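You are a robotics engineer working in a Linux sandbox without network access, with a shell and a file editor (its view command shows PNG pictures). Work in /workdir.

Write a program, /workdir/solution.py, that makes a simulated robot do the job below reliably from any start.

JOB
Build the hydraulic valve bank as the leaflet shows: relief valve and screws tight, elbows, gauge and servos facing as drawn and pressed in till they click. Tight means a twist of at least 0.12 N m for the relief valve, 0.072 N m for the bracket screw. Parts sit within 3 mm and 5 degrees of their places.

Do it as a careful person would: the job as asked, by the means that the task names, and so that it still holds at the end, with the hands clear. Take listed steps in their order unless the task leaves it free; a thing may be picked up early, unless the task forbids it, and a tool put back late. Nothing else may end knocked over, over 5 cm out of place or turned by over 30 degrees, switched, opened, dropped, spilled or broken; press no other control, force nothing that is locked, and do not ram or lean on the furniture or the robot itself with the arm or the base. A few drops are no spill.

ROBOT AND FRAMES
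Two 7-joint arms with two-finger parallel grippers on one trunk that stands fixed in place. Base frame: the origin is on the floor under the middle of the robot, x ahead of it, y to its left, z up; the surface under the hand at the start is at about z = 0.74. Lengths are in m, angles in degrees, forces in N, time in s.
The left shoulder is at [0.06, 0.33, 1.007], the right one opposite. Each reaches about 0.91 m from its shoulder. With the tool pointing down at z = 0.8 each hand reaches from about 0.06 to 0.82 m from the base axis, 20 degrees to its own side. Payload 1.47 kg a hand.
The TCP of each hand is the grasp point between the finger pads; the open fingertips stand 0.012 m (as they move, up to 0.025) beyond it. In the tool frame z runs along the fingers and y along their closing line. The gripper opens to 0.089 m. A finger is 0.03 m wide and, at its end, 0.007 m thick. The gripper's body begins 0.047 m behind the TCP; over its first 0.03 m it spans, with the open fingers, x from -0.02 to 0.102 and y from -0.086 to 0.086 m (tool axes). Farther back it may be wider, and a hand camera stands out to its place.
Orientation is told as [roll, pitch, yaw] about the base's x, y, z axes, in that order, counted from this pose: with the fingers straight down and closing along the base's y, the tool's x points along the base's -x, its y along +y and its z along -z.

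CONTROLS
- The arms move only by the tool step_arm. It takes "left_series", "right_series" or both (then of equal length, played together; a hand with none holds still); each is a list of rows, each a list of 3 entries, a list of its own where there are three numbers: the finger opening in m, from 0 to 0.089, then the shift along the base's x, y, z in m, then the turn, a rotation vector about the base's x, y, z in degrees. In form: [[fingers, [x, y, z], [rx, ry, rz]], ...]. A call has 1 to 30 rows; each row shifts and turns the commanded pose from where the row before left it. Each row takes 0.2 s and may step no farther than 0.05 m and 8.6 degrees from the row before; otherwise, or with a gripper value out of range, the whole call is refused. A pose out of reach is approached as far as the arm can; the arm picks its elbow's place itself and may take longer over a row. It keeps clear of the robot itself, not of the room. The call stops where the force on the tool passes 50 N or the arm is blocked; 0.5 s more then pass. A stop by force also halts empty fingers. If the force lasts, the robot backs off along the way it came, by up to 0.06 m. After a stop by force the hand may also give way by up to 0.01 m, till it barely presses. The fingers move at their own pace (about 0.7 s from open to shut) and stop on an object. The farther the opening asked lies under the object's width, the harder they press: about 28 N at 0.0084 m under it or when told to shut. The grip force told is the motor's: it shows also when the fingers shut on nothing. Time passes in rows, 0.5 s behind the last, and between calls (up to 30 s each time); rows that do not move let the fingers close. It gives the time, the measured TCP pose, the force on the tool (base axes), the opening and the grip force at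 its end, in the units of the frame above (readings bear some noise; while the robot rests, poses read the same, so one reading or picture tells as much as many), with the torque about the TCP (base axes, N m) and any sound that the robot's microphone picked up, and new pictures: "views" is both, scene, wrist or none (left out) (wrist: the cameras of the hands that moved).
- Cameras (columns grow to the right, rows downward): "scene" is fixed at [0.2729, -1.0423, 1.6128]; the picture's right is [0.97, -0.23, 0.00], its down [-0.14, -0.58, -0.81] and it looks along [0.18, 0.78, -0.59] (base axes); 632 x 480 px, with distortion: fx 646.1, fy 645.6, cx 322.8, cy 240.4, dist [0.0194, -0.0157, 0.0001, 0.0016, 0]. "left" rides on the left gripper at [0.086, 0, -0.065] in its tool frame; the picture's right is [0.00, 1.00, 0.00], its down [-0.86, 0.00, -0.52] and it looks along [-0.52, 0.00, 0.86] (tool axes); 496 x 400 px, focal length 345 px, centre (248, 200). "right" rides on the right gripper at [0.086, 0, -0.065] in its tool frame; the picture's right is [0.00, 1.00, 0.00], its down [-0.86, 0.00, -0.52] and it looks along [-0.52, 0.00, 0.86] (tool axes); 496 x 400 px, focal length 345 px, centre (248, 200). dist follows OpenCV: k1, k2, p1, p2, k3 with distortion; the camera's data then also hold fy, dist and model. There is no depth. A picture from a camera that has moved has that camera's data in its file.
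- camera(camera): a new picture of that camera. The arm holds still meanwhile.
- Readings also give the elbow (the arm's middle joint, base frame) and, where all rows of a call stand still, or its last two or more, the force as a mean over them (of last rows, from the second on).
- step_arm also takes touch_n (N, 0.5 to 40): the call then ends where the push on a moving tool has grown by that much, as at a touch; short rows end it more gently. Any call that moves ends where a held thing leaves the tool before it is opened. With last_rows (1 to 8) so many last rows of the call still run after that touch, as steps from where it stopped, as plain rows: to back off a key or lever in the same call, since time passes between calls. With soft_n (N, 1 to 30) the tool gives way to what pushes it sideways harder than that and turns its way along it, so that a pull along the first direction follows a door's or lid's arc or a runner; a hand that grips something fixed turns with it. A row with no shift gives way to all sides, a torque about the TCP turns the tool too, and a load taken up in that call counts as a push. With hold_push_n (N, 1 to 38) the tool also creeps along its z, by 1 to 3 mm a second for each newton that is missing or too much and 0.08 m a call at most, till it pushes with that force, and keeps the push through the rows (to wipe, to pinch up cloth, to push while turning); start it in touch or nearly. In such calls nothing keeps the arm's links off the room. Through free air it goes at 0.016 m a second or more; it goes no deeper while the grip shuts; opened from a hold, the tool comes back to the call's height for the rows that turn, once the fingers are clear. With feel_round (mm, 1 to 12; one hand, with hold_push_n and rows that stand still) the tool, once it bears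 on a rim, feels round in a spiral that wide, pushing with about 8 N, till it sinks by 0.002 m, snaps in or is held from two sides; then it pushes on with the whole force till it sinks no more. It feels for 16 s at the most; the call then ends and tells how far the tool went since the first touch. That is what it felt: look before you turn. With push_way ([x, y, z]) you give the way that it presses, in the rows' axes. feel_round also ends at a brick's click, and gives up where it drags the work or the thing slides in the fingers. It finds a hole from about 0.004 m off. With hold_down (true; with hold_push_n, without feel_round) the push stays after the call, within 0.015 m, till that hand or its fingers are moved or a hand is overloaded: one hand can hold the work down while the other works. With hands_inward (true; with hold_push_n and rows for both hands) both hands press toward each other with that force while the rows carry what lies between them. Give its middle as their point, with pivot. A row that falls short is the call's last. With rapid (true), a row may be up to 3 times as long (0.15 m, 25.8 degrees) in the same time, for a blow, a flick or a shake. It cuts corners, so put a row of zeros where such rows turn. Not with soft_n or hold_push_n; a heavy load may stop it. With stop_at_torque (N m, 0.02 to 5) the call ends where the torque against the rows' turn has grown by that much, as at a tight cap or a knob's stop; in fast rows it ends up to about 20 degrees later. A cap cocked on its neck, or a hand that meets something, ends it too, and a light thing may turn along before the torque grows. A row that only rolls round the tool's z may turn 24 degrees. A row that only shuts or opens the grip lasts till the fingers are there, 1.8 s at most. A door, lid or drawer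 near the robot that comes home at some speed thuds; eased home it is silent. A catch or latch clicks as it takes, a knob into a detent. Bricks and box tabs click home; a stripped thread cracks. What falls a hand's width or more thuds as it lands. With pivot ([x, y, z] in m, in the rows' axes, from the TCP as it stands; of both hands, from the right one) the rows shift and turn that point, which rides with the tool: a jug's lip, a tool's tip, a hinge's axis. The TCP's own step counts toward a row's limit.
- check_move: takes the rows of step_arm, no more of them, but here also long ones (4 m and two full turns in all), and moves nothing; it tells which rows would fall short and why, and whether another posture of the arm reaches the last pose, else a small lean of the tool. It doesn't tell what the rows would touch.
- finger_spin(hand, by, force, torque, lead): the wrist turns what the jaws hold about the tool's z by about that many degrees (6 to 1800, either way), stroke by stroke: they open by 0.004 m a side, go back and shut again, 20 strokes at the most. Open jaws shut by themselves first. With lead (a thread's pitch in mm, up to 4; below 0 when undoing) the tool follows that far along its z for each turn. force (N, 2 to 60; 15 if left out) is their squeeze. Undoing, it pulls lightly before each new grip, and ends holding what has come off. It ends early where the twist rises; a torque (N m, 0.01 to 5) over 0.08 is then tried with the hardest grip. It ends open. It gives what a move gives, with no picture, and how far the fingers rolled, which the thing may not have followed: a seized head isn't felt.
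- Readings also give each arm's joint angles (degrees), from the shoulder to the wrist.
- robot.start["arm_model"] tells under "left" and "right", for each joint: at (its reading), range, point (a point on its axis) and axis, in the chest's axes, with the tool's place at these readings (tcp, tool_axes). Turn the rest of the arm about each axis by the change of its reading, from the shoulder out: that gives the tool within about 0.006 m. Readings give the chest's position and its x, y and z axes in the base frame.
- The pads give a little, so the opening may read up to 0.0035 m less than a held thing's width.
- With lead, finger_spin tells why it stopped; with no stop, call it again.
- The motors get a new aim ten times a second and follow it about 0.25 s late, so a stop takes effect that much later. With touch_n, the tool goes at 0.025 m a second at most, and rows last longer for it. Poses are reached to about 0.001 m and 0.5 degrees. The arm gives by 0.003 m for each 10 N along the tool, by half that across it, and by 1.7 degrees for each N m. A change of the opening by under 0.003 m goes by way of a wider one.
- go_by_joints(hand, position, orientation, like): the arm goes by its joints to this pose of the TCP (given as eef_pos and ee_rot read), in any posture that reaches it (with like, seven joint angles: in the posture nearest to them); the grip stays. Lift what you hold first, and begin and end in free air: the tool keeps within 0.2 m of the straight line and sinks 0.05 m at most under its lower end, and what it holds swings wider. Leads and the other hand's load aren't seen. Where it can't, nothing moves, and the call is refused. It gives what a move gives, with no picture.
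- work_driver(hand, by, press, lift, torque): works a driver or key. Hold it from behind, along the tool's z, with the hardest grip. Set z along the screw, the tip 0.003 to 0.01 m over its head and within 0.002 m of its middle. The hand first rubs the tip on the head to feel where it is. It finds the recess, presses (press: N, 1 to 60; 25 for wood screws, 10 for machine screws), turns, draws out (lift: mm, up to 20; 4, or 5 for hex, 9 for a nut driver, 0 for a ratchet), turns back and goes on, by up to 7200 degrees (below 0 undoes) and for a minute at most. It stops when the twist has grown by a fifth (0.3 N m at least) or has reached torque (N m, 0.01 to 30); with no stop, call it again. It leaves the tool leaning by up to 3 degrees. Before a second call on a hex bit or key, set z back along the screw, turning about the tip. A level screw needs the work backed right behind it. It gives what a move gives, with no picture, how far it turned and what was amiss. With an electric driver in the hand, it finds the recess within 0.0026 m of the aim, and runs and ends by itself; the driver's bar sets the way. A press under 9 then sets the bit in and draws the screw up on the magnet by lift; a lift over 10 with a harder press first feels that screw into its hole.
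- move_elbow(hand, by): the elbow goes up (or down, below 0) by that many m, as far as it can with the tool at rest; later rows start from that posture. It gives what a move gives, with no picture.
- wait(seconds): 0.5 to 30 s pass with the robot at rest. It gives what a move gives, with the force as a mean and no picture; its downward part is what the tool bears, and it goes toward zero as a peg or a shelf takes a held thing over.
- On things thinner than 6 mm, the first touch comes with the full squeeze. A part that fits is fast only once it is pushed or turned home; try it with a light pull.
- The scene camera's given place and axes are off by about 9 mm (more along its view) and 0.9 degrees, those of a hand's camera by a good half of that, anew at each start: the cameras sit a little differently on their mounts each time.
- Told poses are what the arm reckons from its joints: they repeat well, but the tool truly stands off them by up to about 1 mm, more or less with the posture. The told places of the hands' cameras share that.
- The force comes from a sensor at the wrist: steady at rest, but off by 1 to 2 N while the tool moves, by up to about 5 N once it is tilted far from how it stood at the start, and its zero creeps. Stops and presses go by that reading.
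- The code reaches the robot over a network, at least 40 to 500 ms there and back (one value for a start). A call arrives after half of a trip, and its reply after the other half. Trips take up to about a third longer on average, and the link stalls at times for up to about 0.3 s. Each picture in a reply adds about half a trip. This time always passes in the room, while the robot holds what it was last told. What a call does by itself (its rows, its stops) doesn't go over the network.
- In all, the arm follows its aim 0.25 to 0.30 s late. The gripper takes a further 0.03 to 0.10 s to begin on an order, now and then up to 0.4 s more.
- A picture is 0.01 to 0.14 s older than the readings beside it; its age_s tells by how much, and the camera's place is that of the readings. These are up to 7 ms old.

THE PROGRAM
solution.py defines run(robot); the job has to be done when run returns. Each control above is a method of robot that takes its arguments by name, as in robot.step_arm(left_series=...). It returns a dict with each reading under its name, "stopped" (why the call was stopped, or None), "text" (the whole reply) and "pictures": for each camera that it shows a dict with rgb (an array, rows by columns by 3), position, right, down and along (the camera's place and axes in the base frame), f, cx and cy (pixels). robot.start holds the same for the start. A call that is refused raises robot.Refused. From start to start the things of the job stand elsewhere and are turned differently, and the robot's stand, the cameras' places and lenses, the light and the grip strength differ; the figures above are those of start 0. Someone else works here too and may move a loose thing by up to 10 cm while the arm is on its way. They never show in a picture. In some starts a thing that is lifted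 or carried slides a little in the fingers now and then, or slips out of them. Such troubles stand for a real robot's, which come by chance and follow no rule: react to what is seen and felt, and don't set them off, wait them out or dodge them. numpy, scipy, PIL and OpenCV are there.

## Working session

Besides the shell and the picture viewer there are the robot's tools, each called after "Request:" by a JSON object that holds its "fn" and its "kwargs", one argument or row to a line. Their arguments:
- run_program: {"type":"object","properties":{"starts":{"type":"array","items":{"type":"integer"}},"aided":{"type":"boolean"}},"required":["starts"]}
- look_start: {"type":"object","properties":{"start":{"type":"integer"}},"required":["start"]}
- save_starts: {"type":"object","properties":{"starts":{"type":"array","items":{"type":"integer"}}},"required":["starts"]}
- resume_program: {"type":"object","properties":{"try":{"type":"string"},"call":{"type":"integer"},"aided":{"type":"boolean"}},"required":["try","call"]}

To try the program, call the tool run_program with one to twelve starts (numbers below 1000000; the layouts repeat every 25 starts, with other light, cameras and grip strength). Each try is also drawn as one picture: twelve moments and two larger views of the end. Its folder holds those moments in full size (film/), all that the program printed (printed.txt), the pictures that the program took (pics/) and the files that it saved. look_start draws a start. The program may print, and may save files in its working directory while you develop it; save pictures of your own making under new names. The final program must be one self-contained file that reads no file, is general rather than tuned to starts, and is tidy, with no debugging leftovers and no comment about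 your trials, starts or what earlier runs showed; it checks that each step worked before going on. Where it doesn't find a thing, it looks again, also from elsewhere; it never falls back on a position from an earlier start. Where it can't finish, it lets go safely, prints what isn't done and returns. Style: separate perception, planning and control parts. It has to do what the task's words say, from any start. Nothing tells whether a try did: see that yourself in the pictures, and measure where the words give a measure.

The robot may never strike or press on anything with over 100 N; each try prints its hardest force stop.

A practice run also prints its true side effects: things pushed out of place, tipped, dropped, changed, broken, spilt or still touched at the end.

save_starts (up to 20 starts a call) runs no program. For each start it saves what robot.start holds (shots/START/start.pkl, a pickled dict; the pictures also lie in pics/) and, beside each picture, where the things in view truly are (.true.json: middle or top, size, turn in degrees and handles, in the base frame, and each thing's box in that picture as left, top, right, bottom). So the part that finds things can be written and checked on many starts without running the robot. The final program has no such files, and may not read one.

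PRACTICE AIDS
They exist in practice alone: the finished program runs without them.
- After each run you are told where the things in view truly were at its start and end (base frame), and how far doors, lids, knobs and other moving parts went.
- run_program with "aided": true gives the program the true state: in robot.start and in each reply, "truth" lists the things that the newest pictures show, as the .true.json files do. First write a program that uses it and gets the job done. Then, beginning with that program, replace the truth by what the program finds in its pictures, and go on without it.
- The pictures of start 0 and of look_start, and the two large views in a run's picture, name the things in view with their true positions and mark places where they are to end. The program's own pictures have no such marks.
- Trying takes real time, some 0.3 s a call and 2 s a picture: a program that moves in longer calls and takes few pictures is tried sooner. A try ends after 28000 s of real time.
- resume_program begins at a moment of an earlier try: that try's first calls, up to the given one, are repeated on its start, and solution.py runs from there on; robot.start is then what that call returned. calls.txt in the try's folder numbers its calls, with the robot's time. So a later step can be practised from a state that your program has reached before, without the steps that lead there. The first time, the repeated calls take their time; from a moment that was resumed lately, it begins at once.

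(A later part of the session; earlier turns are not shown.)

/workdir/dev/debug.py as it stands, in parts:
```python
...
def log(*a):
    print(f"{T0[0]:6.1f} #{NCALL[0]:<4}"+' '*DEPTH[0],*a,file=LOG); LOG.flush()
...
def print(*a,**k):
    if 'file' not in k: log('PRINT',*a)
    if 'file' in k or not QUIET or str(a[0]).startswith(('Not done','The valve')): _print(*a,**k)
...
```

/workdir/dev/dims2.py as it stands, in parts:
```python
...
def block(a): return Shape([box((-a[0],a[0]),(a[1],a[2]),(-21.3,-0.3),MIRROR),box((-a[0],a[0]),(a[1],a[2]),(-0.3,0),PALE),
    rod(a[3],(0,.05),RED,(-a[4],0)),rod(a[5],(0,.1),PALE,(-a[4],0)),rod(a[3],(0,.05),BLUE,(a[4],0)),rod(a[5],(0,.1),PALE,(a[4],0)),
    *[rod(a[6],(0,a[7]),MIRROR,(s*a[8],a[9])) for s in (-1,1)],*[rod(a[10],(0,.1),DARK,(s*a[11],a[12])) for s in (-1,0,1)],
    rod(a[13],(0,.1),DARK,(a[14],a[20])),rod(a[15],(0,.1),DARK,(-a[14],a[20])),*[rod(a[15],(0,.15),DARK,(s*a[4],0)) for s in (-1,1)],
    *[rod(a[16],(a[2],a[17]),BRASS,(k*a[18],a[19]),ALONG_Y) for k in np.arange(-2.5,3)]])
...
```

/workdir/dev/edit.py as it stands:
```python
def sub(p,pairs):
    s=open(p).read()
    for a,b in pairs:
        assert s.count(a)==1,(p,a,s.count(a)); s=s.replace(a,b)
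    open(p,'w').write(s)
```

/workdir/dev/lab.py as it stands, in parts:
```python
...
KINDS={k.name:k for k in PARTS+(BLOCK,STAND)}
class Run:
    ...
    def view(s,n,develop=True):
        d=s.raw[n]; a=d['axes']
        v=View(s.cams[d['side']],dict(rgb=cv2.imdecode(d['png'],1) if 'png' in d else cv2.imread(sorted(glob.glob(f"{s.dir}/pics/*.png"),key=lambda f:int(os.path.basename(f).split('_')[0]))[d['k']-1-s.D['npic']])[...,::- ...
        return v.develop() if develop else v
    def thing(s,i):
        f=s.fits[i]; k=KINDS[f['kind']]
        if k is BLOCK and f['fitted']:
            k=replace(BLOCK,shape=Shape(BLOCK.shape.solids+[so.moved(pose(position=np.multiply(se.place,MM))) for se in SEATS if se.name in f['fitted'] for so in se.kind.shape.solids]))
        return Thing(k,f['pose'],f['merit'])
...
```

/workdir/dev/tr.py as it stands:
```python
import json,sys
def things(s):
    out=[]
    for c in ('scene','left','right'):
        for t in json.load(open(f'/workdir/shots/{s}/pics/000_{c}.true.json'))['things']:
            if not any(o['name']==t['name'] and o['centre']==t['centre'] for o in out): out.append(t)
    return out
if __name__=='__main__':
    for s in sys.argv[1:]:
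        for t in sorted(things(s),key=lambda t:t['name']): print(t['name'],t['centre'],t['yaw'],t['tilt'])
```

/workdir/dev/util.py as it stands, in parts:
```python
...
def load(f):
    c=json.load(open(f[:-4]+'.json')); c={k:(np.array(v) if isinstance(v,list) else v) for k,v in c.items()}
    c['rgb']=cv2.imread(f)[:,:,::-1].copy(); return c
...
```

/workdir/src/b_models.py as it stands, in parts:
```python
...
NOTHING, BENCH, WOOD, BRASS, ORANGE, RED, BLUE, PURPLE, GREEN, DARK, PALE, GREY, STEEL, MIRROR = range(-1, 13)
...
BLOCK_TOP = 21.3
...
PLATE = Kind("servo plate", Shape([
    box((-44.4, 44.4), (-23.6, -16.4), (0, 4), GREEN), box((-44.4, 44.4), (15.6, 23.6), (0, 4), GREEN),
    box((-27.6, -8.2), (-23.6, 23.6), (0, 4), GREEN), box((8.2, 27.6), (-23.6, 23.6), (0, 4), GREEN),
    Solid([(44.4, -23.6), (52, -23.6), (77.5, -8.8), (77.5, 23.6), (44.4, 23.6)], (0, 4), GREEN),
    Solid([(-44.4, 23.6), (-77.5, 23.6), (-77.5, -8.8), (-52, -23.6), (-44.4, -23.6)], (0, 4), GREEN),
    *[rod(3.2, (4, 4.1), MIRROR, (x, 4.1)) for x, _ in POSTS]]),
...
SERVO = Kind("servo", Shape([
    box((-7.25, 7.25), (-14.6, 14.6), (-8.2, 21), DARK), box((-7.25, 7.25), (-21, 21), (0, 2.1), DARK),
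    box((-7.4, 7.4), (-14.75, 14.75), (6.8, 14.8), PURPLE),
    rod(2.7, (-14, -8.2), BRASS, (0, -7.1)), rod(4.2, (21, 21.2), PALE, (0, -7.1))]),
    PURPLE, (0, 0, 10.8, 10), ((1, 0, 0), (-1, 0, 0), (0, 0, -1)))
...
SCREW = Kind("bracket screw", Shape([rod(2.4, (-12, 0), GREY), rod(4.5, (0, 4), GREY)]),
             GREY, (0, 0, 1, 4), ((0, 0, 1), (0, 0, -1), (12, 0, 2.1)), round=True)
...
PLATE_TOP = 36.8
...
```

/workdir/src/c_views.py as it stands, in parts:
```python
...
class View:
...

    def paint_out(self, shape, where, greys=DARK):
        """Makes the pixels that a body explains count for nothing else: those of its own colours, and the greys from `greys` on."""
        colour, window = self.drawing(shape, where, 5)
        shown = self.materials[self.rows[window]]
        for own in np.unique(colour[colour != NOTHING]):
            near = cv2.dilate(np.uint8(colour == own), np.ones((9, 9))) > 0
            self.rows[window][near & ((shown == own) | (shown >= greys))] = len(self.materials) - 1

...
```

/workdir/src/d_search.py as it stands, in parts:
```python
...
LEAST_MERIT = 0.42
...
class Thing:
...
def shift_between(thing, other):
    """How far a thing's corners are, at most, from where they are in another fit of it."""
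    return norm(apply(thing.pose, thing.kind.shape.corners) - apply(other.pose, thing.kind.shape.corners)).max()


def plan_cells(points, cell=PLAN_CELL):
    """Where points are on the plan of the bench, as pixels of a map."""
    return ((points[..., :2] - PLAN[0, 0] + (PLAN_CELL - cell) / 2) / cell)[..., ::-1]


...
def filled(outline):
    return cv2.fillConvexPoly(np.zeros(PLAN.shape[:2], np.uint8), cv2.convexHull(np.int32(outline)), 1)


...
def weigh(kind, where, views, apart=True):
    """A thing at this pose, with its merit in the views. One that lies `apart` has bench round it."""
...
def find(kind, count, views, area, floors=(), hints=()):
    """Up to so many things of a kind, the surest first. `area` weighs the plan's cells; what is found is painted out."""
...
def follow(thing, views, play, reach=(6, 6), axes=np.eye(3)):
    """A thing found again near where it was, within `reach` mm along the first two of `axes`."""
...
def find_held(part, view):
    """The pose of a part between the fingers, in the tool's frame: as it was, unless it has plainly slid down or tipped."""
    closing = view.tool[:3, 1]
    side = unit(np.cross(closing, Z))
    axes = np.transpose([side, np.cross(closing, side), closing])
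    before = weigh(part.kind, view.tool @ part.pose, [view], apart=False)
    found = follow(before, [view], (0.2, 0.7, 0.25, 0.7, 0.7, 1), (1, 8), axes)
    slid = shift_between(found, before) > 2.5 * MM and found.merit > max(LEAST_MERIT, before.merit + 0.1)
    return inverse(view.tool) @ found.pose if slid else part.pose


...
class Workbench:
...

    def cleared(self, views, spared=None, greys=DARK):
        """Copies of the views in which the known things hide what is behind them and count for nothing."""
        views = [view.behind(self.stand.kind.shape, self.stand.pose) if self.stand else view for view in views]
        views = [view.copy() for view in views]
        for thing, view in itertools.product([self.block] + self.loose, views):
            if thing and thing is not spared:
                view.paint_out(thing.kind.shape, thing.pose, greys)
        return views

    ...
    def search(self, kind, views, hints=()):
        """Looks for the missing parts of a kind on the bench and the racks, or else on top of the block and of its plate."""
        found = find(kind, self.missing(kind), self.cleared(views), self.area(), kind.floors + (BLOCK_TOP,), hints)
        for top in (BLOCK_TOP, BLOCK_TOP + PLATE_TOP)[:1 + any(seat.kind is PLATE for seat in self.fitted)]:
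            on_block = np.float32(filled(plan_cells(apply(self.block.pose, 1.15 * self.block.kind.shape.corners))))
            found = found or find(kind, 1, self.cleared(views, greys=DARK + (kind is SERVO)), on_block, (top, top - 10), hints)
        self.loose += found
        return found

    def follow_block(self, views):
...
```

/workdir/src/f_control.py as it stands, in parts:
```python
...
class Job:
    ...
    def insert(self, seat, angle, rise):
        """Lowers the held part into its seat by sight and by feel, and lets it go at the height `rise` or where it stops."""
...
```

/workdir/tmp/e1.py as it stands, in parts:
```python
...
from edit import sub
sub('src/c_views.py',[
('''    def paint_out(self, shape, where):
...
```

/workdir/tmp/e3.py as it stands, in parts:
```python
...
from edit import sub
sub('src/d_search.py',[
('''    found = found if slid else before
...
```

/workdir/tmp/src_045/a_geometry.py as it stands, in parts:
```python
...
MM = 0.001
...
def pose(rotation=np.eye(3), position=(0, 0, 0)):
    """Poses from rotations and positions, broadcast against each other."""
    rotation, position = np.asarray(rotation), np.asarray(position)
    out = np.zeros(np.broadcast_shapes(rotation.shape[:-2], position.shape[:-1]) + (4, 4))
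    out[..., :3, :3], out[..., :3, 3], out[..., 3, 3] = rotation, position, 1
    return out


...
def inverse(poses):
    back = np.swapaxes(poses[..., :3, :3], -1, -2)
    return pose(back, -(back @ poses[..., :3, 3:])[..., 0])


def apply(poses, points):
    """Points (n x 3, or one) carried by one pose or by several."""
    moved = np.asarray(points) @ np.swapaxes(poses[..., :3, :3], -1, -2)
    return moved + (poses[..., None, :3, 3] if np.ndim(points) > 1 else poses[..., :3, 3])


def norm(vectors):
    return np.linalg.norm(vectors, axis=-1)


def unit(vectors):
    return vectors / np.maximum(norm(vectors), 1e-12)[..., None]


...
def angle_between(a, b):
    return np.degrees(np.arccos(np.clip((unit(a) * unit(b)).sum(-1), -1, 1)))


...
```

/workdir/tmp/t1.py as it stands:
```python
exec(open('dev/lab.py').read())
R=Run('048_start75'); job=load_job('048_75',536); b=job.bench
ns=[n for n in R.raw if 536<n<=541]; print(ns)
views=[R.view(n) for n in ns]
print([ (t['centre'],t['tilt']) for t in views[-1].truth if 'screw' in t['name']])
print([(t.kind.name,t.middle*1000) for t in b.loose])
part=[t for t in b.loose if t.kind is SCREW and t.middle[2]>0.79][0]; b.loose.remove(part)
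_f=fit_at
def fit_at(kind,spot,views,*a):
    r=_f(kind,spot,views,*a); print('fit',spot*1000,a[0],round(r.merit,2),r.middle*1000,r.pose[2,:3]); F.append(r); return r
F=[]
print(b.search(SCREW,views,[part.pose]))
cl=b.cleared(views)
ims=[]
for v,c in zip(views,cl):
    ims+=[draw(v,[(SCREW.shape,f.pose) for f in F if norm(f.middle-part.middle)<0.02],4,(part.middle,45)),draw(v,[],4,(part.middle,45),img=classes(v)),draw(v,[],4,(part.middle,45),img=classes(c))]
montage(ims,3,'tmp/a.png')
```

```bash
cd /workdir && cat > tmp/scr.py <<'EOF'
import re,glob
for f in sorted(glob.glob('runs/04[5-8]_start*/log.txt')):
    L=open(f).read().split('\n')
    for i,l in enumerate(L):
        if ' check bracket screw' in l:
            # previous step lines
            prev=[x for x in L[max(0,i-12):i] if '. step t3' in x or 'HELD' in x]
            if not any('insert' in x for x in L[max(0,i-60):i]): continue
            if any('STROKE' in x for x in L[max(0,i-8):i]): continue
            s=[x for x in L[i:i+5] if 'seated' in x]
            h=[x for x in prev if 'HELD' in x]
            st=[x for x in prev if 'step' in x]
            print(f[5:16],len(st),'TOUCH' if st and 'TOUCH' in st[-1] else '     ',re.sub(r'.*e\[','e[',h[-1])[:22] if h else '',re.sub(r'.*screw ','',s[0]) if s else '')
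EOF
python tmp/scr.py | sed -E 's/yaw[-0-9.]+ up\[[^]]*\] //; s/tyaw[-0-9.]+//' | cut -c1-130
```

```text
045_start18 0       e[177.  295.1  60.5] t m0.79 [628.  -61.8 801.2] e[177.  295.2  49.2]  tilt0
045_start18 0       e[0.  2.4 0.1]  m0.76 [ 620.  -196.5  801. ] e[-0.   1.5 -2. ] tyaw33.0 tilt0
045_start20 0        m0.70 [624.7  15.  800.6] e[134.7 435.   48.6]  tilt0
045_start20 0       e[-0.3  1.2 -0.8] tyaw m0.81 [ 619.2 -119.4  800.4] e[ 0.2  1.6 -2.6]  tilt0
045_start21 0       e[ 71.4 412.5  63. ] t m0.69 [571.2  21.3 801.7] e[ 71.2 412.3  49.7]  tilt0
045_start21 0       e[-0.4 -0.1 -0.9] tyaw m0.71 [ 575.7 -112.6  801.4] e[-0.3 -0.6 -1.6]  tilt0
045_start25 0       e[ 36.9 373.3  61.3] t m0.73 [595.3  56.4 801.6] e[ 36.3 373.4  49.6]  tilt0
045_start25 0       e[-0.2  1.1 -0. ] tyaw m0.73 [575.4 -77.1 801.1] e[ 0.4 -0.1 -1.9]  tilt0
045_start26 0        m0.75 [623.1  -0.2 800.6] e[110.1 432.8  48.6]  tilt0
045_start26 0       e[-0.7  0.6 -0.1] tyaw m0.74 [ 621.8 -133.7  800.4] e[-0.2  0.3 -2.6]  tilt0
045_start33 0        m0.70 [506.6 -82.6 800.3] e[ 19.6 297.4  48.3]  tilt0
045_start33 0       e[-0.2  1.1 -0. ] tyaw m0.73 [537.5  47.5 800.1] e[-0.5  0.5 -2.9]  tilt0
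045_start42 0        m0.76 [591.  126.9 801.9] e[137.  186.9  49.9]  tilt0
045_start42 0       e[-0.3 -0.3 -0.4] tyaw m0.73 [556.3  -4.  800.8] e[-0.7  0.  -2.2]  tilt0
045_start48 0       e[ 20.2 224.9  60.1] t m0.73 [541.1  61.6 799.6] e[ 20.1 224.6  47.6]  tilt0
045_start48 0       e[0.6 0.2 0.1]  m0.70 [674.4  58.1 797.5] e[-0.6  0.1 -5.5] tyaw28.0 tilt0
046_start54 0       e[178.7 -68.1  61.9] t m0.82 [695.4  27.9 797. ] e[179.4 -66.1  45. ]  tilt0
046_start54 0        m0.72 [ 678.6 -105.7  800.4] e[ 0.6 -0.7 -2.6]  tilt0
046_start56 0       e[ 49.  439.6  60.4] t m0.71 [658.7  68.4 800.8] e[ 48.7 439.4  48.8]  tilt0
046_start56 0       e[-0.1  1.8  0.4] tyaw m0.78 [679.7 -64.2 800.5] e[-0.3 -0.2 -2.5]  tilt0
046_start62 0       e[-0.9 -0.1 -1.1] tyaw m0.74 [ 531.2 -332.   800.3] e[-0.8 -1.  -2.7]  tilt0
046_start62 0       e[ -18.1 -133.5   15.1 m0.67 [ 511.  -465.8  797.4] e[ -19.  -133.8   -0.6]  tilt0
046_start65 0       e[-0.2 -0.5  0.3] tyaw m0.70 [577.9  61.5 801.3] e[-0.1 -0.5 -1.7]  tilt0
046_start65 0        m0.74 [573.1 -72.4 801.4] e[  -4.9 -133.4    3.4]  tilt0
046_start67 0       e[140.5 183.1  61.5] t m0.75 [595.3 122.7 801.2] e[141.3 182.7  49.2]  tilt0
046_start67 0       e[-1.   1.6 -0.6] tyaw m0.73 [555.6  -5.1 800.1] e[-0.4 -0.1 -2.9]  tilt0
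046_start69 0       e[ 131.2 -180.2   62.9 m0.75 [630.6 -51.9 803.1] e[ 131.6 -180.9   51.1]  tilt0
046_start69 0       e[ 0.2 -0.6  0.6] tyaw m0.75 [642.3  81.2 803.9] e[0.3 0.2 0.9]  tilt0
046_start72 0       e[-0.3  0.1 -0.3] tyaw m0.74 [577.5   9.9 800.8] e[-0.5 -1.1 -2.2]  tilt0
046_start72 0       e[  -6.3 -134.3   15.8 m0.78 [ 570.6 -123.6  800.5] e[  -6.4 -134.6    2.5]  tilt0
046_start73 0       e[ 19.8 223.9  61.3] t m0.74 [540.3  60.8 800.9] e[ 19.3 223.8  48.9]  tilt0
046_start73 0       e[-0.2 -1.7 -0.4] tyaw m0.80 [673.6  60.2 802.1] e[ 0.6 -0.8 -0.9]  tilt0
048_start75 0       e[-0.9 -0.7 -2.9] tyaw m0.66 [590.4  54.7 806.6] e[1.4 2.7 1.6]  tilt38
048_start75 0        m0.35 [590.7  54.2 799.8] e[ 31.7 371.2  47.8]  tilt0
048_start75 0        m0.49 [590.3  54.3 805. ] e[ 31.3 371.3  53. ]  tilt0
048_start76 0       e[110.8 433.3  61.6] t m0.72 [624.6   0.2 801. ] e[111.6 433.2  49. ]  tilt0
048_start76 0       e[ 1.4 -1.7  0.2] tyaw m0.72 [ 622.3 -133.6  797.6] e[ 0.3  1.4 -5.4]  tilt0
048_start77 0       e[-0.4  0.3 -0.2] tyaw m0.72 [601.3 -18.2 802.1] e[ 0.3 -0.2 -0.9]  tilt0
048_start77 0       e[ -55.2 -121.6   15.7 m0.74 [ 546.5 -139.1  801.2] e[ -55.5 -122.1    3.2]  tilt0
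048_start78 0       e[-0.1 -0.5 -0.1] tyaw m0.69 [569.1  48.4 801.5] e[-0.9  0.4 -1.5]  tilt0
048_start78 0       e[-0.1  0.1  0.1] tyaw m0.75 [563.8 -86.2 800.8] e[  -6.2 -134.2    2.8]  tilt0
048_start80 0       e[ 0.2 -0.1 -0.3] tyaw m0.75 [581.3 126.8 802.2] e[ 0.3 -0.2 -0.8]  tilt0
048_start80 0       e[   6.9 -134.4   15.9 m0.78 [587.5  -6.6 801.7] e[   6.5 -134.6    3.7]  tilt0
048_start82 0       e[-160.2   64.9   67.6 m0.72 [592.4  98.4 802.2] e[-160.6   64.4   55.2]  tilt78
048_start82 0       e[-0.9 -0.4 -0.6] tyaw m0.75 [578.2 -35.3 801. ] e[-0.8  0.7 -2. ]  tilt0
048_start83 0       e[ 21.6 298.9  62. ] t m0.77 [508.8 -81.3 802.3] e[ 21.8 298.7  50.3]  tilt0
048_start83 0       e[ 0.4 -0.2 -0.4] tyaw m0.74 [542.7  49.4 799. ] e[ 0.7  1.4 -4. ]  tilt0
048_start85 0       e[ 0.3 -0.4 -0.1] tyaw m0.72 [643.  157.1 801.6] e[ 0.   0.1 -1.4]  tilt0
048_start85 0       e[  -9.7 -134.    15.9 m0.78 [631.6  24.5 801.7] e[ -10.4 -134.5    3.7]  tilt0
048_start86 0       e[-0.1 -0.6 -0.5] tyaw m0.74 [648.3 -20.4 802.8] e[-0.7 -0.4 -0.2]  tilt0
048_start86 0       e[ -58.1 -120.8   15.6 m0.78 [ 592.  -141.8  801.2] e[ -58.  -120.8    3.2]  tilt0
048_start99 0       e[ 0.4 -0.8 -0.4] tyaw m0.73 [683.6  15.3 803.2] e[-0.4 -0.7  0.2]  tilt0
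048_start99 0       e[ -25.  -132.4   15.3 m0.77 [ 657.3 -116.4  800.3] e[ -25.7 -132.4    2.3]  tilt0
```

```bash
cd /workdir && cat > tmp/held.py <<'EOF'
exec(open('dev/lab.py').read())
import re
NAMES={'servo plate':'servo plate','servo':'valve servo','red elbow':'red elbow','blue elbow':'blue elbow','gauge':'pressure gauge','relief valve':'relief valve','spool':'valve spool','coupling':'shaft coupling','bracket screw':'bracket screw'}
out=[]
runs=sorted(glob.glob('runs/04[568]_start*'))[int(sys.argv[1])::2]
for d in runs:
    name=os.path.basename(d); R=Run(name); L=open(d+'/log.txt').read().split('\n')
    rng=np.random.default_rng(0)
    for i,l in enumerate(L):
        if 'HELD' not in l: continue
        m=re.search(r'follow (\d+) \(v(\d+)\)',L[i-2]); mv=re.findall(r'\[([^]]*)\]',L[i-1])
        if not m: continue
        t=R.thing(int(m[1])); sh,rv=[np.array(x.split(),float) for x in mv]
        before=pose(Rotation.from_rotvec(np.radians(rv)).as_matrix().T@t.pose[:3,:3],t.pose[:3,3]-sh*MM)
        tr=[x for x in R.raw[int(m[2])]['truth'] or [] if x['name']==NAMES[t.kind.name]]
        c=apply(before,t.kind.shape.middle)
        if not tr: continue
        x=min(tr,key=lambda x:norm(c-x['centre'])); e=(c-x['centre'])*1000
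        if norm(e)>25: continue
        big=norm(sh)>1.8 or 'SLID' in l
        out.append(dict(run=name,n=int(m[2]),kind=t.kind.name,before=before,found=t.pose,merit=t.merit,e=e,slid='SLID' in l,big=big))
pickle.dump(out,open(f'tmp/held{sys.argv[1]}.pkl','wb'))
print(len(out),sum(o['big'] for o in out))
EOF
python tmp/held.py 0 & python tmp/held.py 1; wait; cat > tmp/held2.py <<'EOF'
import pickle,numpy as np
np.set_printoptions(precision=1,suppress=True)
O=pickle.load(open('tmp/held0.pkl','rb'))+pickle.load(open('tmp/held1.pkl','rb'))
for k in sorted({o['kind'] for o in O}):
    z=np.array([o['e'][2] for o in O if o['kind']==k]); print(k,len(z),np.percentile(z,[0,2,10,50,90,98,100]))
for o in O:
    if o['slid'] or (o['e'][2]>2.8 and o['kind'] not in('servo plate',)): print(o['run'],o['n'],o['kind'],o['e'],'SLID' if o['slid'] else '',(o['found']-o['before'])[:3,3]*1000,round(o['merit'],2))
EOF
python tmp/held2.py | head -90
```

```text
966 61
941 33
blue elbow 178 [-4.6 -3.4 -1.8 -0.9  0.2  0.7  1.3]
bracket screw 131 [-6.5 -2.4 -0.9 -0.2  0.3  0.8  3.2]
coupling 357 [-2.5 -1.9 -1.4 -0.6  0.1  0.5  1.2]
gauge 115 [-2.7 -2.  -1.  -0.2  0.8  1.5  2.3]
red elbow 147 [-3.  -2.6 -1.7 -0.9  0.1  0.8  1.3]
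relief valve 125 [-1.8 -1.2 -0.9 -0.2  0.7  1.3  1.6]
servo 382 [-4.5 -2.3 -1.2 -0.1  0.9  2.7 11.3]
servo plate 105 [-1.1 -0.1  0.9  2.1  3.3  4.   5.5]
spool 367 [-3.3 -1.8 -1.1 -0.4  0.2  0.7  1.6]
045_start18 463 red elbow [ 5.  -5.7  1.1] SLID [ 0.4 -0.6 -3.8] 0.45
045_start21 922 servo [0.4 1.9 5. ] SLID [-0.1  0.1 -4.1] 0.91
045_start25 1053 servo [0.1 0.5 3.7] SLID [ 0.9 -0.4 -2.1] 0.82
046_start73 861 servo [0.4 0.5 1. ] SLID [0.  0.5 2.4] 0.74
046_start73 865 servo [0.2 1.  3.2]  [0.1 0.  0.4] 0.83
046_start73 902 servo [0.2 0.7 3. ]  [0.1 0.  0.3] 0.78
046_start73 904 servo [0.  0.8 3.6]  [ 0.1 -0.1  0.8] 0.84
046_start73 906 servo [0.3 1.  3.1]  [ 0.  -0.1  0.5] 0.83
048_start75 489 bracket screw [-0.8 -0.5  0.5] SLID [-0.3 -0.3 -2.5] 0.81
048_start80 618 servo plate [ 0.5 -0.   5.5] SLID [ 0.1  0.2 -2.9] 0.97
048_start83 493 red elbow [  2.  -14.7  -0. ] SLID [-0.6  0.9  8.5] 0.43
045_start20 154 spool [0.4 0.8 0.1] SLID [ 0.   0.9 -2.5] 0.88
045_start26 469 gauge [0.1 0.4 2.3] SLID [-0.1 -0.1 -2.8] 0.73
045_start26 686 bracket screw [ 0.6 -0.8 -6.5] SLID [-0.2  0.1  6.2] 0.88
045_start26 987 servo [-0.5  1.7  3.4]  [ 0.  -0.3  0.3] 0.83
046_start54 764 bracket screw [ 0.5 -1.9  0.2] SLID [ 0.2 -0.5  3.6] 0.88
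046_start54 766 bracket screw [ 1.1 -2.2  3.2] SLID [ 0.3 -1.  -2.6] 0.81
046_start67 856 servo [0.7 0.1 0.6] SLID [ 0.   0.8 -2.5] 0.91
048_start82 960 servo [ 0.3  3.3 11.3]  [-0.1  0.1  0.3] 0.32
048_start85 479 servo plate [-0.9  0.5  4. ] SLID [ 0.2 -0.2 -2.4] 0.97
048_start85 935 servo [-0.4  1.6  2.4] SLID [ 0.   0.  -2.8] 0.87
048_start99 245 spool [-0.1 -0.   1.6] SLID [ 0.3  0.9 -4.2] 0.9
048_start99 317 coupling [-0.3 -0.8 -0.7] SLID [-0.3  0.9 -2.6] 0.77
```

```bash
cd /workdir && cat > tmp/held3.py <<'EOF'
exec(open('dev/lab.py').read())
O=pickle.load(open('tmp/held0.pkl','rb'))+pickle.load(open('tmp/held1.pkl','rb'))
runs={}
for o in O:
    if not (o['slid'] or (o['e'][2]>2.8 and o['kind']!='servo plate')): continue
    R=runs.setdefault(o['run'],Run(o['run'])); v=R.view(o['n']); k=KINDS[o['kind']]
    closing = v.tool[:3, 1]; side = unit(np.cross(closing, Z)); axes = np.transpose([side, np.cross(closing, side), closing])
    before=weigh(k,o['before'],[v],apart=False)
    kept=follow(before,[v],(0.3,0.1,0.3,0.7,0.7,1),(1,0.5),axes)
    found=follow(before,[v],(0.2, 0.7, 0.25, 0.7, 0.7, 1), (1, 8), axes)
    print(o['run'],o['n'],o['kind'][:9],'true',o['e'],'found',(found.pose-before.pose)[:3,3]*1000,'kept',(kept.pose-before.pose)[:3,3]*1000,f"m {before.merit:.2f} {kept.merit:.2f} {found.merit:.2f} ang {angle_between(v.eye-before.middle,Z):.0f}")
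EOF
python tmp/held3.py | sed -E 's/ +/ /g'
```

```text
045_start18 463 red elbow true [ 5.04 -5.74 1.08] found [ 0.89 -0.75 -3.99] kept [-1.11 0.08 -0.5 ] m 0.28 0.33 0.45 ang 63
045_start21 922 servo true [0.36 1.9 5. ] found [-0.09 0.08 -4.11] kept [-0.02 1.01 -0.31] m 0.33 0.42 0.91 ang 75
045_start25 1053 servo true [0.14 0.46 3.7 ] found [ 0.37 -0.18 -4.21] kept [ 1.17 -0.65 -0.55] m 0.28 0.76 0.82 ang 17
046_start73 861 servo true [0.38 0.45 0.95] found [0.02 0.49 2.42] kept [ 0.1 -0.05 -0. ] m 0.63 0.68 0.74 ang 20
046_start73 865 servo true [0.23 1.01 3.22] found [ 0.1 -0.04 0.34] kept [ 0.1 -0.09 0.01] m 0.83 0.84 0.83 ang 21
046_start73 902 servo true [0.18 0.67 2.99] found [ 0.1 -0.04 0.33] kept [ 0.16 -0.12 0.01] m 0.76 0.79 0.78 ang 20
046_start73 904 servo true [0.05 0.75 3.56] found [ 0.11 -0.14 0.76] kept [ 0.14 -0.29 0.02] m 0.82 0.83 0.83 ang 21
046_start73 906 servo true [0.35 1.03 3.06] found [ 0.01 -0.08 0.51] kept [ 0.01 -0.21 0.01] m 0.81 0.83 0.83 ang 20
048_start75 489 bracket s true [-0.79 -0.49 0.51] found [-0.75 -0.53 -4.47] kept [0.86 0.46 0.25] m 0.60 0.81 0.86 ang 30
048_start80 618 servo pla true [ 0.46 -0.01 5.54] found [ 0.11 0.22 -2.89] kept [-0.3 0.55 -0.31] m 0.63 0.93 0.97 ang 45
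048_start83 493 red elbow true [ 1.98 -14.74 -0.04] found [-0.57 0.89 8.45] kept [-0.54 0.66 0.49] m 0.20 0.32 0.40 ang 29
045_start20 154 spool true [0.42 0.77 0.06] found [ 0.05 -0.12 -0.97] kept [ 0.03 -0.63 -0.05] m 0.75 0.83 0.84 ang 37
045_start26 469 gauge true [0.06 0.39 2.32] found [-0.08 -0.09 -2.81] kept [-0.92 -1.09 -0.57] m 0.50 0.58 0.73 ang 58
045_start26 686 bracket s true [ 0.61 -0.82 -6.45] found [ 1.01 -0.22 7.73] kept [-0.88 0.3 0.37] m 0.46 0.59 0.88 ang 43
045_start26 987 servo true [-0.5 1.68 3.38] found [-0.02 -0.3 0.31] kept [ 0.02 -0.5 -0.09] m 0.65 0.83 0.83 ang 20
046_start54 764 bracket s true [ 0.53 -1.89 0.22] found [ 0.21 -0.49 3.52] kept [-0.33 0.81 0.49] m 0.77 0.84 0.86 ang 42
046_start54 766 bracket s true [ 1.1 -2.21 3.15] found [-0.14 0.17 -4.46] kept [ 0.29 -0.92 -0.49] m 0.69 0.75 0.82 ang 43
046_start67 856 servo true [0.65 0.06 0.56] found [-0.3 -0.12 -1.31] kept [-0.71 -0.82 -0.08] m 0.46 0.89 0.88 ang 42
048_start82 960 servo true [ 0.33 3.27 11.27] found [-0.1 0.11 0.27] kept [-0.1 0.22 -0.03] m 0.31 0.33 0.33 ang 21
048_start85 479 servo pla true [-0.88 0.54 3.98] found [ 0.2 -0.23 -2.41] kept [-0.22 -0.46 -0.02] m 0.70 0.85 0.97 ang 45
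048_start85 935 servo true [-0.42 1.59 2.42] found [ 0.03 -0.04 -2.82] kept [-0.02 1.05 -0.52] m 0.35 0.40 0.87 ang 68
048_start99 245 spool true [-0.08 -0.05 1.61] found [ 0.39 1.09 -4.41] kept [-0.69 -1.14 -0.4 ] m 0.73 0.84 0.90 ang 43
048_start99 317 coupling true [-0.31 -0.8 -0.75] found [-0.28 0.88 -2.58] kept [-0.12 -0.1 -0.02] m 0.68 0.74 0.77 ang 25
```

```bash
cd /workdir && cat > tmp/e.py <<'EOF'
import sys; sys.path.insert(0,'dev')
from edit import sub
sub('src/d_search.py',[
("""    before = weigh(part.kind, view.tool @ part.pose, [view], apart=False)
    found = follow(before, [view], (0.2, 0.7, 0.25, 0.7, 0.7, 1), (1, 8), axes)
    slid = shift_between(found, before) > 2.5 * MM and found.merit > max(LEAST_MERIT, before.merit + 0.1)
    return inverse(view.tool) @ found.pose if slid else part.pose
""","""    before = Thing(part.kind, view.tool @ part.pose)
    found = follow(before, [view], (0.2, 0.7, 0.25, 0.7, 0.7, 1), (1, 8), axes)
    if shift_between(found, before) < 2.5 * MM or found.merit < LEAST_MERIT:
        return part.pose
    kept = follow(before, [view], (0.3, 0.1, 0.3, 0.7, 0.7, 1), (1, 0.5), axes).merit
    return inverse(view.tool) @ found.pose if found.merit > kept + min(0.1, 0.45 * (1 - kept)) else part.pose
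"""),
("""        for top in (BLOCK_TOP, BLOCK_TOP + PLATE_TOP)[:1 + any(seat.kind is PLATE for seat in self.fitted)]:
            on_block = np.float32(filled(plan_cells(apply(self.block.pose, 1.15 * self.block.kind.shape.corners))))
            found = found or find(kind, 1, self.cleared(views, greys=DARK + (kind is SERVO)), on_block, (top, top - 10), hints)
""","""        on_block = np.float32(filled(plan_cells(apply(self.block.pose, 1.15 * self.block.kind.shape.corners))))
        greys = {SERVO: PALE, SCREW: MIRROR}.get(kind, DARK)
        for top in (BLOCK_TOP, BLOCK_TOP + PLATE_TOP)[:1 + any(seat.kind is PLATE for seat in self.fitted)]:
            found = found or find(kind, 1, self.cleared(views, greys=greys), on_block, (top, top - 10), hints)
""")])
EOF
python tmp/e.py; grep -n "BENCH, WOOD" src/b_models.py src/a_geometry.py; sed -i 's/cl=b.cleared(views)/cl=b.cleared(views,greys=MIRROR)/' tmp/t1.py; python tmp/t1.py | tail -12
```

```text
src/b_models.py:5:NOTHING, BENCH, WOOD, BRASS, ORANGE, RED, BLUE, PURPLE, GREEN, DARK, PALE, GREY, STEEL, MIRROR = range(-1, 13)
fit [ 520. -156.  753.] (0, 21.3) 0.3 [ 522.86 -155.69  747.98] [ 0.  0. -1.]
fit [ 512. -156.  753.] (0, 21.3) 0.33 [ 521.31 -161.38  748.02] [-0. -0. -1.]
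fit [ 650. -104.  753.] (0, 21.3) 0.06 [ 644.63 -107.28  748.03] [-0.  0.  1.]
fit [534.  -40.  774.3] (21.3, 11.3) 0.41 [530.38 -52.08 765.13] [ 0.98 -0.    0.17]
fit [576.  -80.  774.3] (21.3, 11.3) 0.36 [576.15 -90.02 765.08] [0.98 0.   0.17]
fit [ 534.  -102.   774.3] (21.3, 11.3) 0.26 [ 533.65 -107.94  769.29] [0. 0. 1.]
fit [546.   24.  774.3] (21.3, 11.3) 0.5 [542.48  20.93 762.53] [ 0.87 -0.06  0.5 ]
fit [586.   28.  774.3] (21.3, 11.3) 0.39 [588.35  27.07 765.33] [-0.  0.  1.]
[Thing(kind=Kind(name='bracket screw', shape=<__main__.Shape object at 0x7f06a5d263f0>, colour=10, mark=(0, 0, 1, 4), rests=((0, 0, 1), (0, 0, -1), (12, 0, 2.1)), round=True, floors=(0,)), pose=array([[-0.49, -0.24,  0.83,  0.55],
       [ 0.07, -0.97, -0.24,  0.02],
       [ 0.87, -0.06,  0.5 ,  0.76],
       [ 0.  ,  0.  ,  0.  ,  1.  ]]), merit=np.float64(0.49772536336421835), support=np.float64(10.101674683244596), sure=False, failures=0)]
```

View /workdir/tmp/a.png

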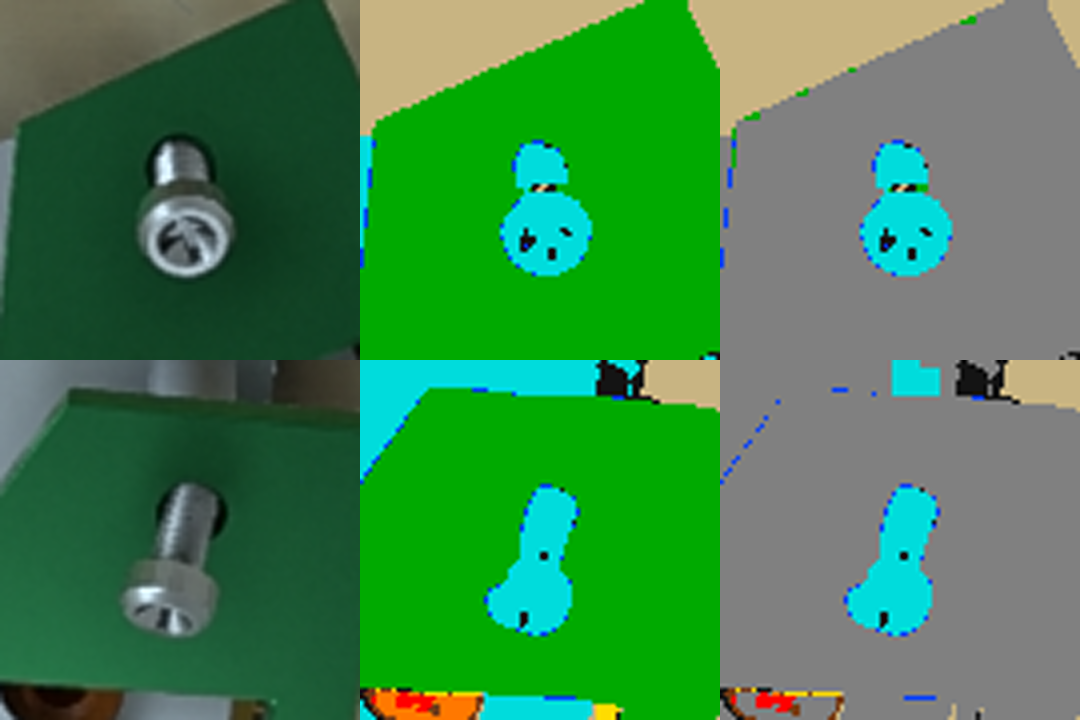

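```bash
cd /workdir && cat > tmp/e.py <<'EOF'
import sys; sys.path.insert(0,'dev')
from edit import sub
sub('src/d_search.py',[
("""        greys = {SERVO: PALE, SCREW: MIRROR}.get(kind, DARK)
""","""        bare = self.cleared(views, greys=(PALE if kind is SERVO else DARK, MIRROR))
"""),
("find(kind, 1, self.cleared(views, greys=greys), on_block,","find(kind, 1, bare, on_block,"),
("def cleared(self, views, spared=None, greys=DARK):","def cleared(self, views, spared=None, greys=(DARK, DARK)):"),
])
sub('src/c_views.py',[
('''    def paint_out(self, shape, where, greys=DARK):
        """Makes the pixels that a body explains count for nothing else: those of its own colours, and the greys from `greys` on."""
''','''    def paint_out(self, shape, where, greys=(DARK, DARK)):
        """Makes the pixels that a body explains count for nothing else: those of its own colours, and greys.

        `greys` has the first of the materials that count as grey: on most of the body, and on its green faces.
        """
'''),
("(shown >= greys))]","(shown >= greys[int(own == GREEN)]))]")])
EOF
python tmp/e.py; sed -i 's/greys=MIRROR/greys=(DARK,MIRROR)/' tmp/t1.py; python tmp/t1.py | tail -14 | cut -c1-150
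```

```text
fit [432. -78. 753.] (0, 21.3) 0.15 [426.48 -77.86 769.29] [ 0. -0.  1.]
fit [ 524. -140.  753.] (0, 21.3) 0.25 [ 524.68 -146.92  748.02] [ 0. -0.  1.]
fit [ 520. -156.  753.] (0, 21.3) 0.3 [ 522.86 -155.69  747.98] [ 0.  0. -1.]
fit [ 512. -156.  753.] (0, 21.3) 0.33 [ 521.31 -161.38  748.02] [-0. -0. -1.]
fit [ 650. -104.  753.] (0, 21.3) 0.06 [ 644.63 -107.28  748.03] [-0.  0.  1.]
fit [ 534.  -102.   774.3] (21.3, 11.3) 0.26 [ 533.65 -107.94  769.29] [0. 0. 1.]
fit [588.   28.  774.3] (21.3, 11.3) 0.43 [586.31  18.95 761.19] [ 0.58 -0.08 -0.81]
fit [586.   46.  774.3] (21.3, 11.3) 0.49 [584.67  47.7  760.26] [ 0.23 -0.12 -0.97]
fit [558.  -72.  774.3] (21.3, 11.3) 0.16 [556.92 -65.43 769.28] [-0. -0.  1.]
fit [580.  -82.  774.3] (21.3, 11.3) 0.2 [580.49 -90.49 769.36] [-0. -0.  1.]
[Thing(kind=Kind(name='bracket screw', shape=<__main__.Shape object at 0x7f5c221223f0>, colour=10, mark=(0, 0, 1, 4), rests=((0, 0, 1), (0, 0, -1), (1
       [-0.95, -0.22, -0.2 ,  0.05],
       [ 0.23, -0.12, -0.97,  0.76],
       [ 0.  ,  0.  ,  0.  ,  1.  ]]), merit=np.float64(0.48640576653577744), support=np.float64(2.927599054720728), sure=False, failures=0)]
```

View /workdir/tmp/a.png

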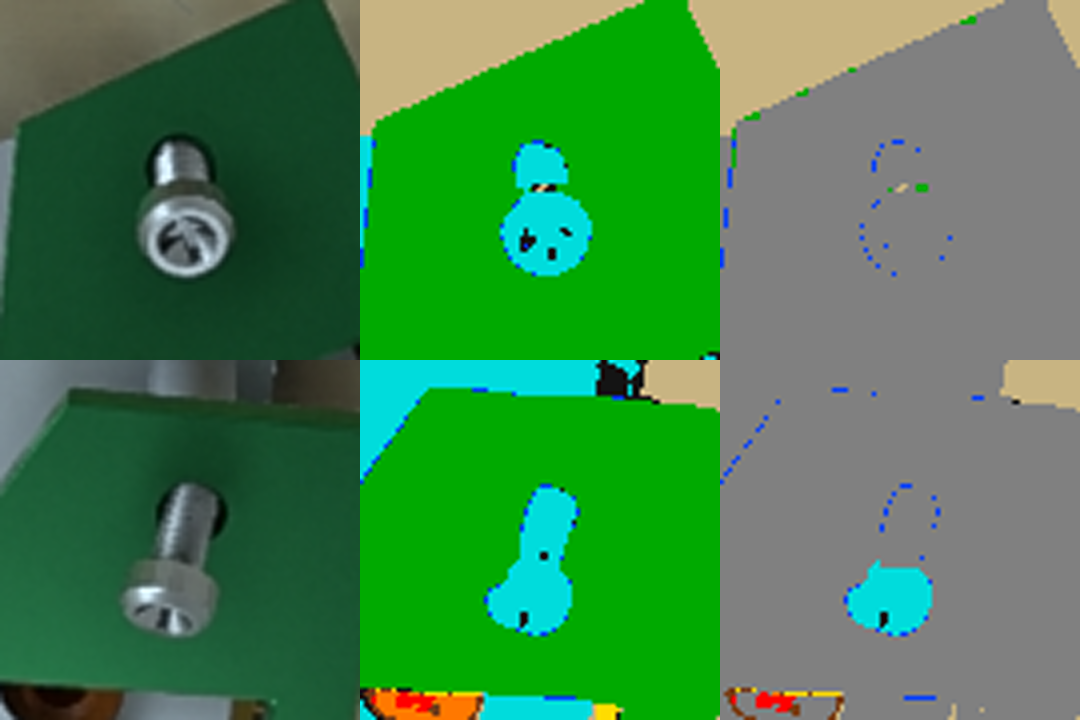

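```bash
cd /workdir && cat > tmp/e.py <<'EOF'
import sys; sys.path.insert(0,'dev')
from edit import sub
sub('src/d_search.py',[
("""        bare = self.cleared(views, greys=(PALE if kind is SERVO else DARK, MIRROR))
        for top in (BLOCK_TOP, BLOCK_TOP + PLATE_TOP)[:1 + any(seat.kind is PLATE for seat in self.fitted)]:
""","""        bare = self.cleared(views, greys={SERVO: PALE, SCREW: MIRROR}.get(kind, DARK))
        for top in [BLOCK_TOP + PLATE_TOP] * any(seat.kind is PLATE for seat in self.fitted) + [BLOCK_TOP] * (kind is not SCREW):
"""),
("def cleared(self, views, spared=None, greys=(DARK, DARK)):","def cleared(self, views, spared=None, greys=DARK):"),
])
sub('src/c_views.py',[
('''    def paint_out(self, shape, where, greys=(DARK, DARK)):
        """Makes the pixels that a body explains count for nothing else: those of its own colours, and greys.

        `greys` has the first of the materials that count as grey: on most of the body, and on its green faces.
        """
''','''    def paint_out(self, shape, where, greys=DARK):
        """Makes the pixels that a body explains count for nothing else: those of its own colours, and the greys from `greys` on."""
'''),
("(shown >= greys[int(own == GREEN)]))]","(shown >= greys))]")])
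EOF
python tmp/e.py; sed -i 's/greys=(DARK,MIRROR)/greys=MIRROR/' tmp/t1.py; python tmp/t1.py | tail -10 | cut -c1-150
```

```text
fit [ 650. -104.  753.] (0, 21.3) 0.06 [ 644.63 -107.28  748.03] [-0.  0.  1.]
fit [548.  -46.  811.1] (58.099999999999994, 48.099999999999994) 0.25 [546.78 -51.32 806.06] [-0.  0.  1.]
fit [588.   52.  811.1] (58.099999999999994, 48.099999999999994) 0.74 [589.75  53.97 801.88] [0.98 0.   0.17]
fit [580.  -28.  811.1] (58.099999999999994, 48.099999999999994) 0.36 [580.41 -40.45 801.94] [ 0.99 -0.    0.17]
fit [558.   52.  811.1] (58.099999999999994, 48.099999999999994) 0.35 [554.94  48.54 803.97] [ 0.48 -0.32  0.82]
fit [556.   28.  811.1] (58.099999999999994, 48.099999999999994) 0.52 [557.33  24.97 804.91] [0.56 0.12 0.82]
[Thing(kind=Kind(name='bracket screw', shape=<__main__.Shape object at 0x7fcc3891e3f0>, colour=10, mark=(0, 0, 1, 4), rests=((0, 0, 1), (0, 0, -1), (1
       [ 0.17,  0.26, -0.95,  0.05],
       [ 0.98,  0.  ,  0.17,  0.8 ],
       [ 0.  ,  0.  ,  0.  ,  1.  ]]), merit=np.float64(0.7368367880515226), support=np.float64(13.41532506782205), sure=False, failures=0)]
```

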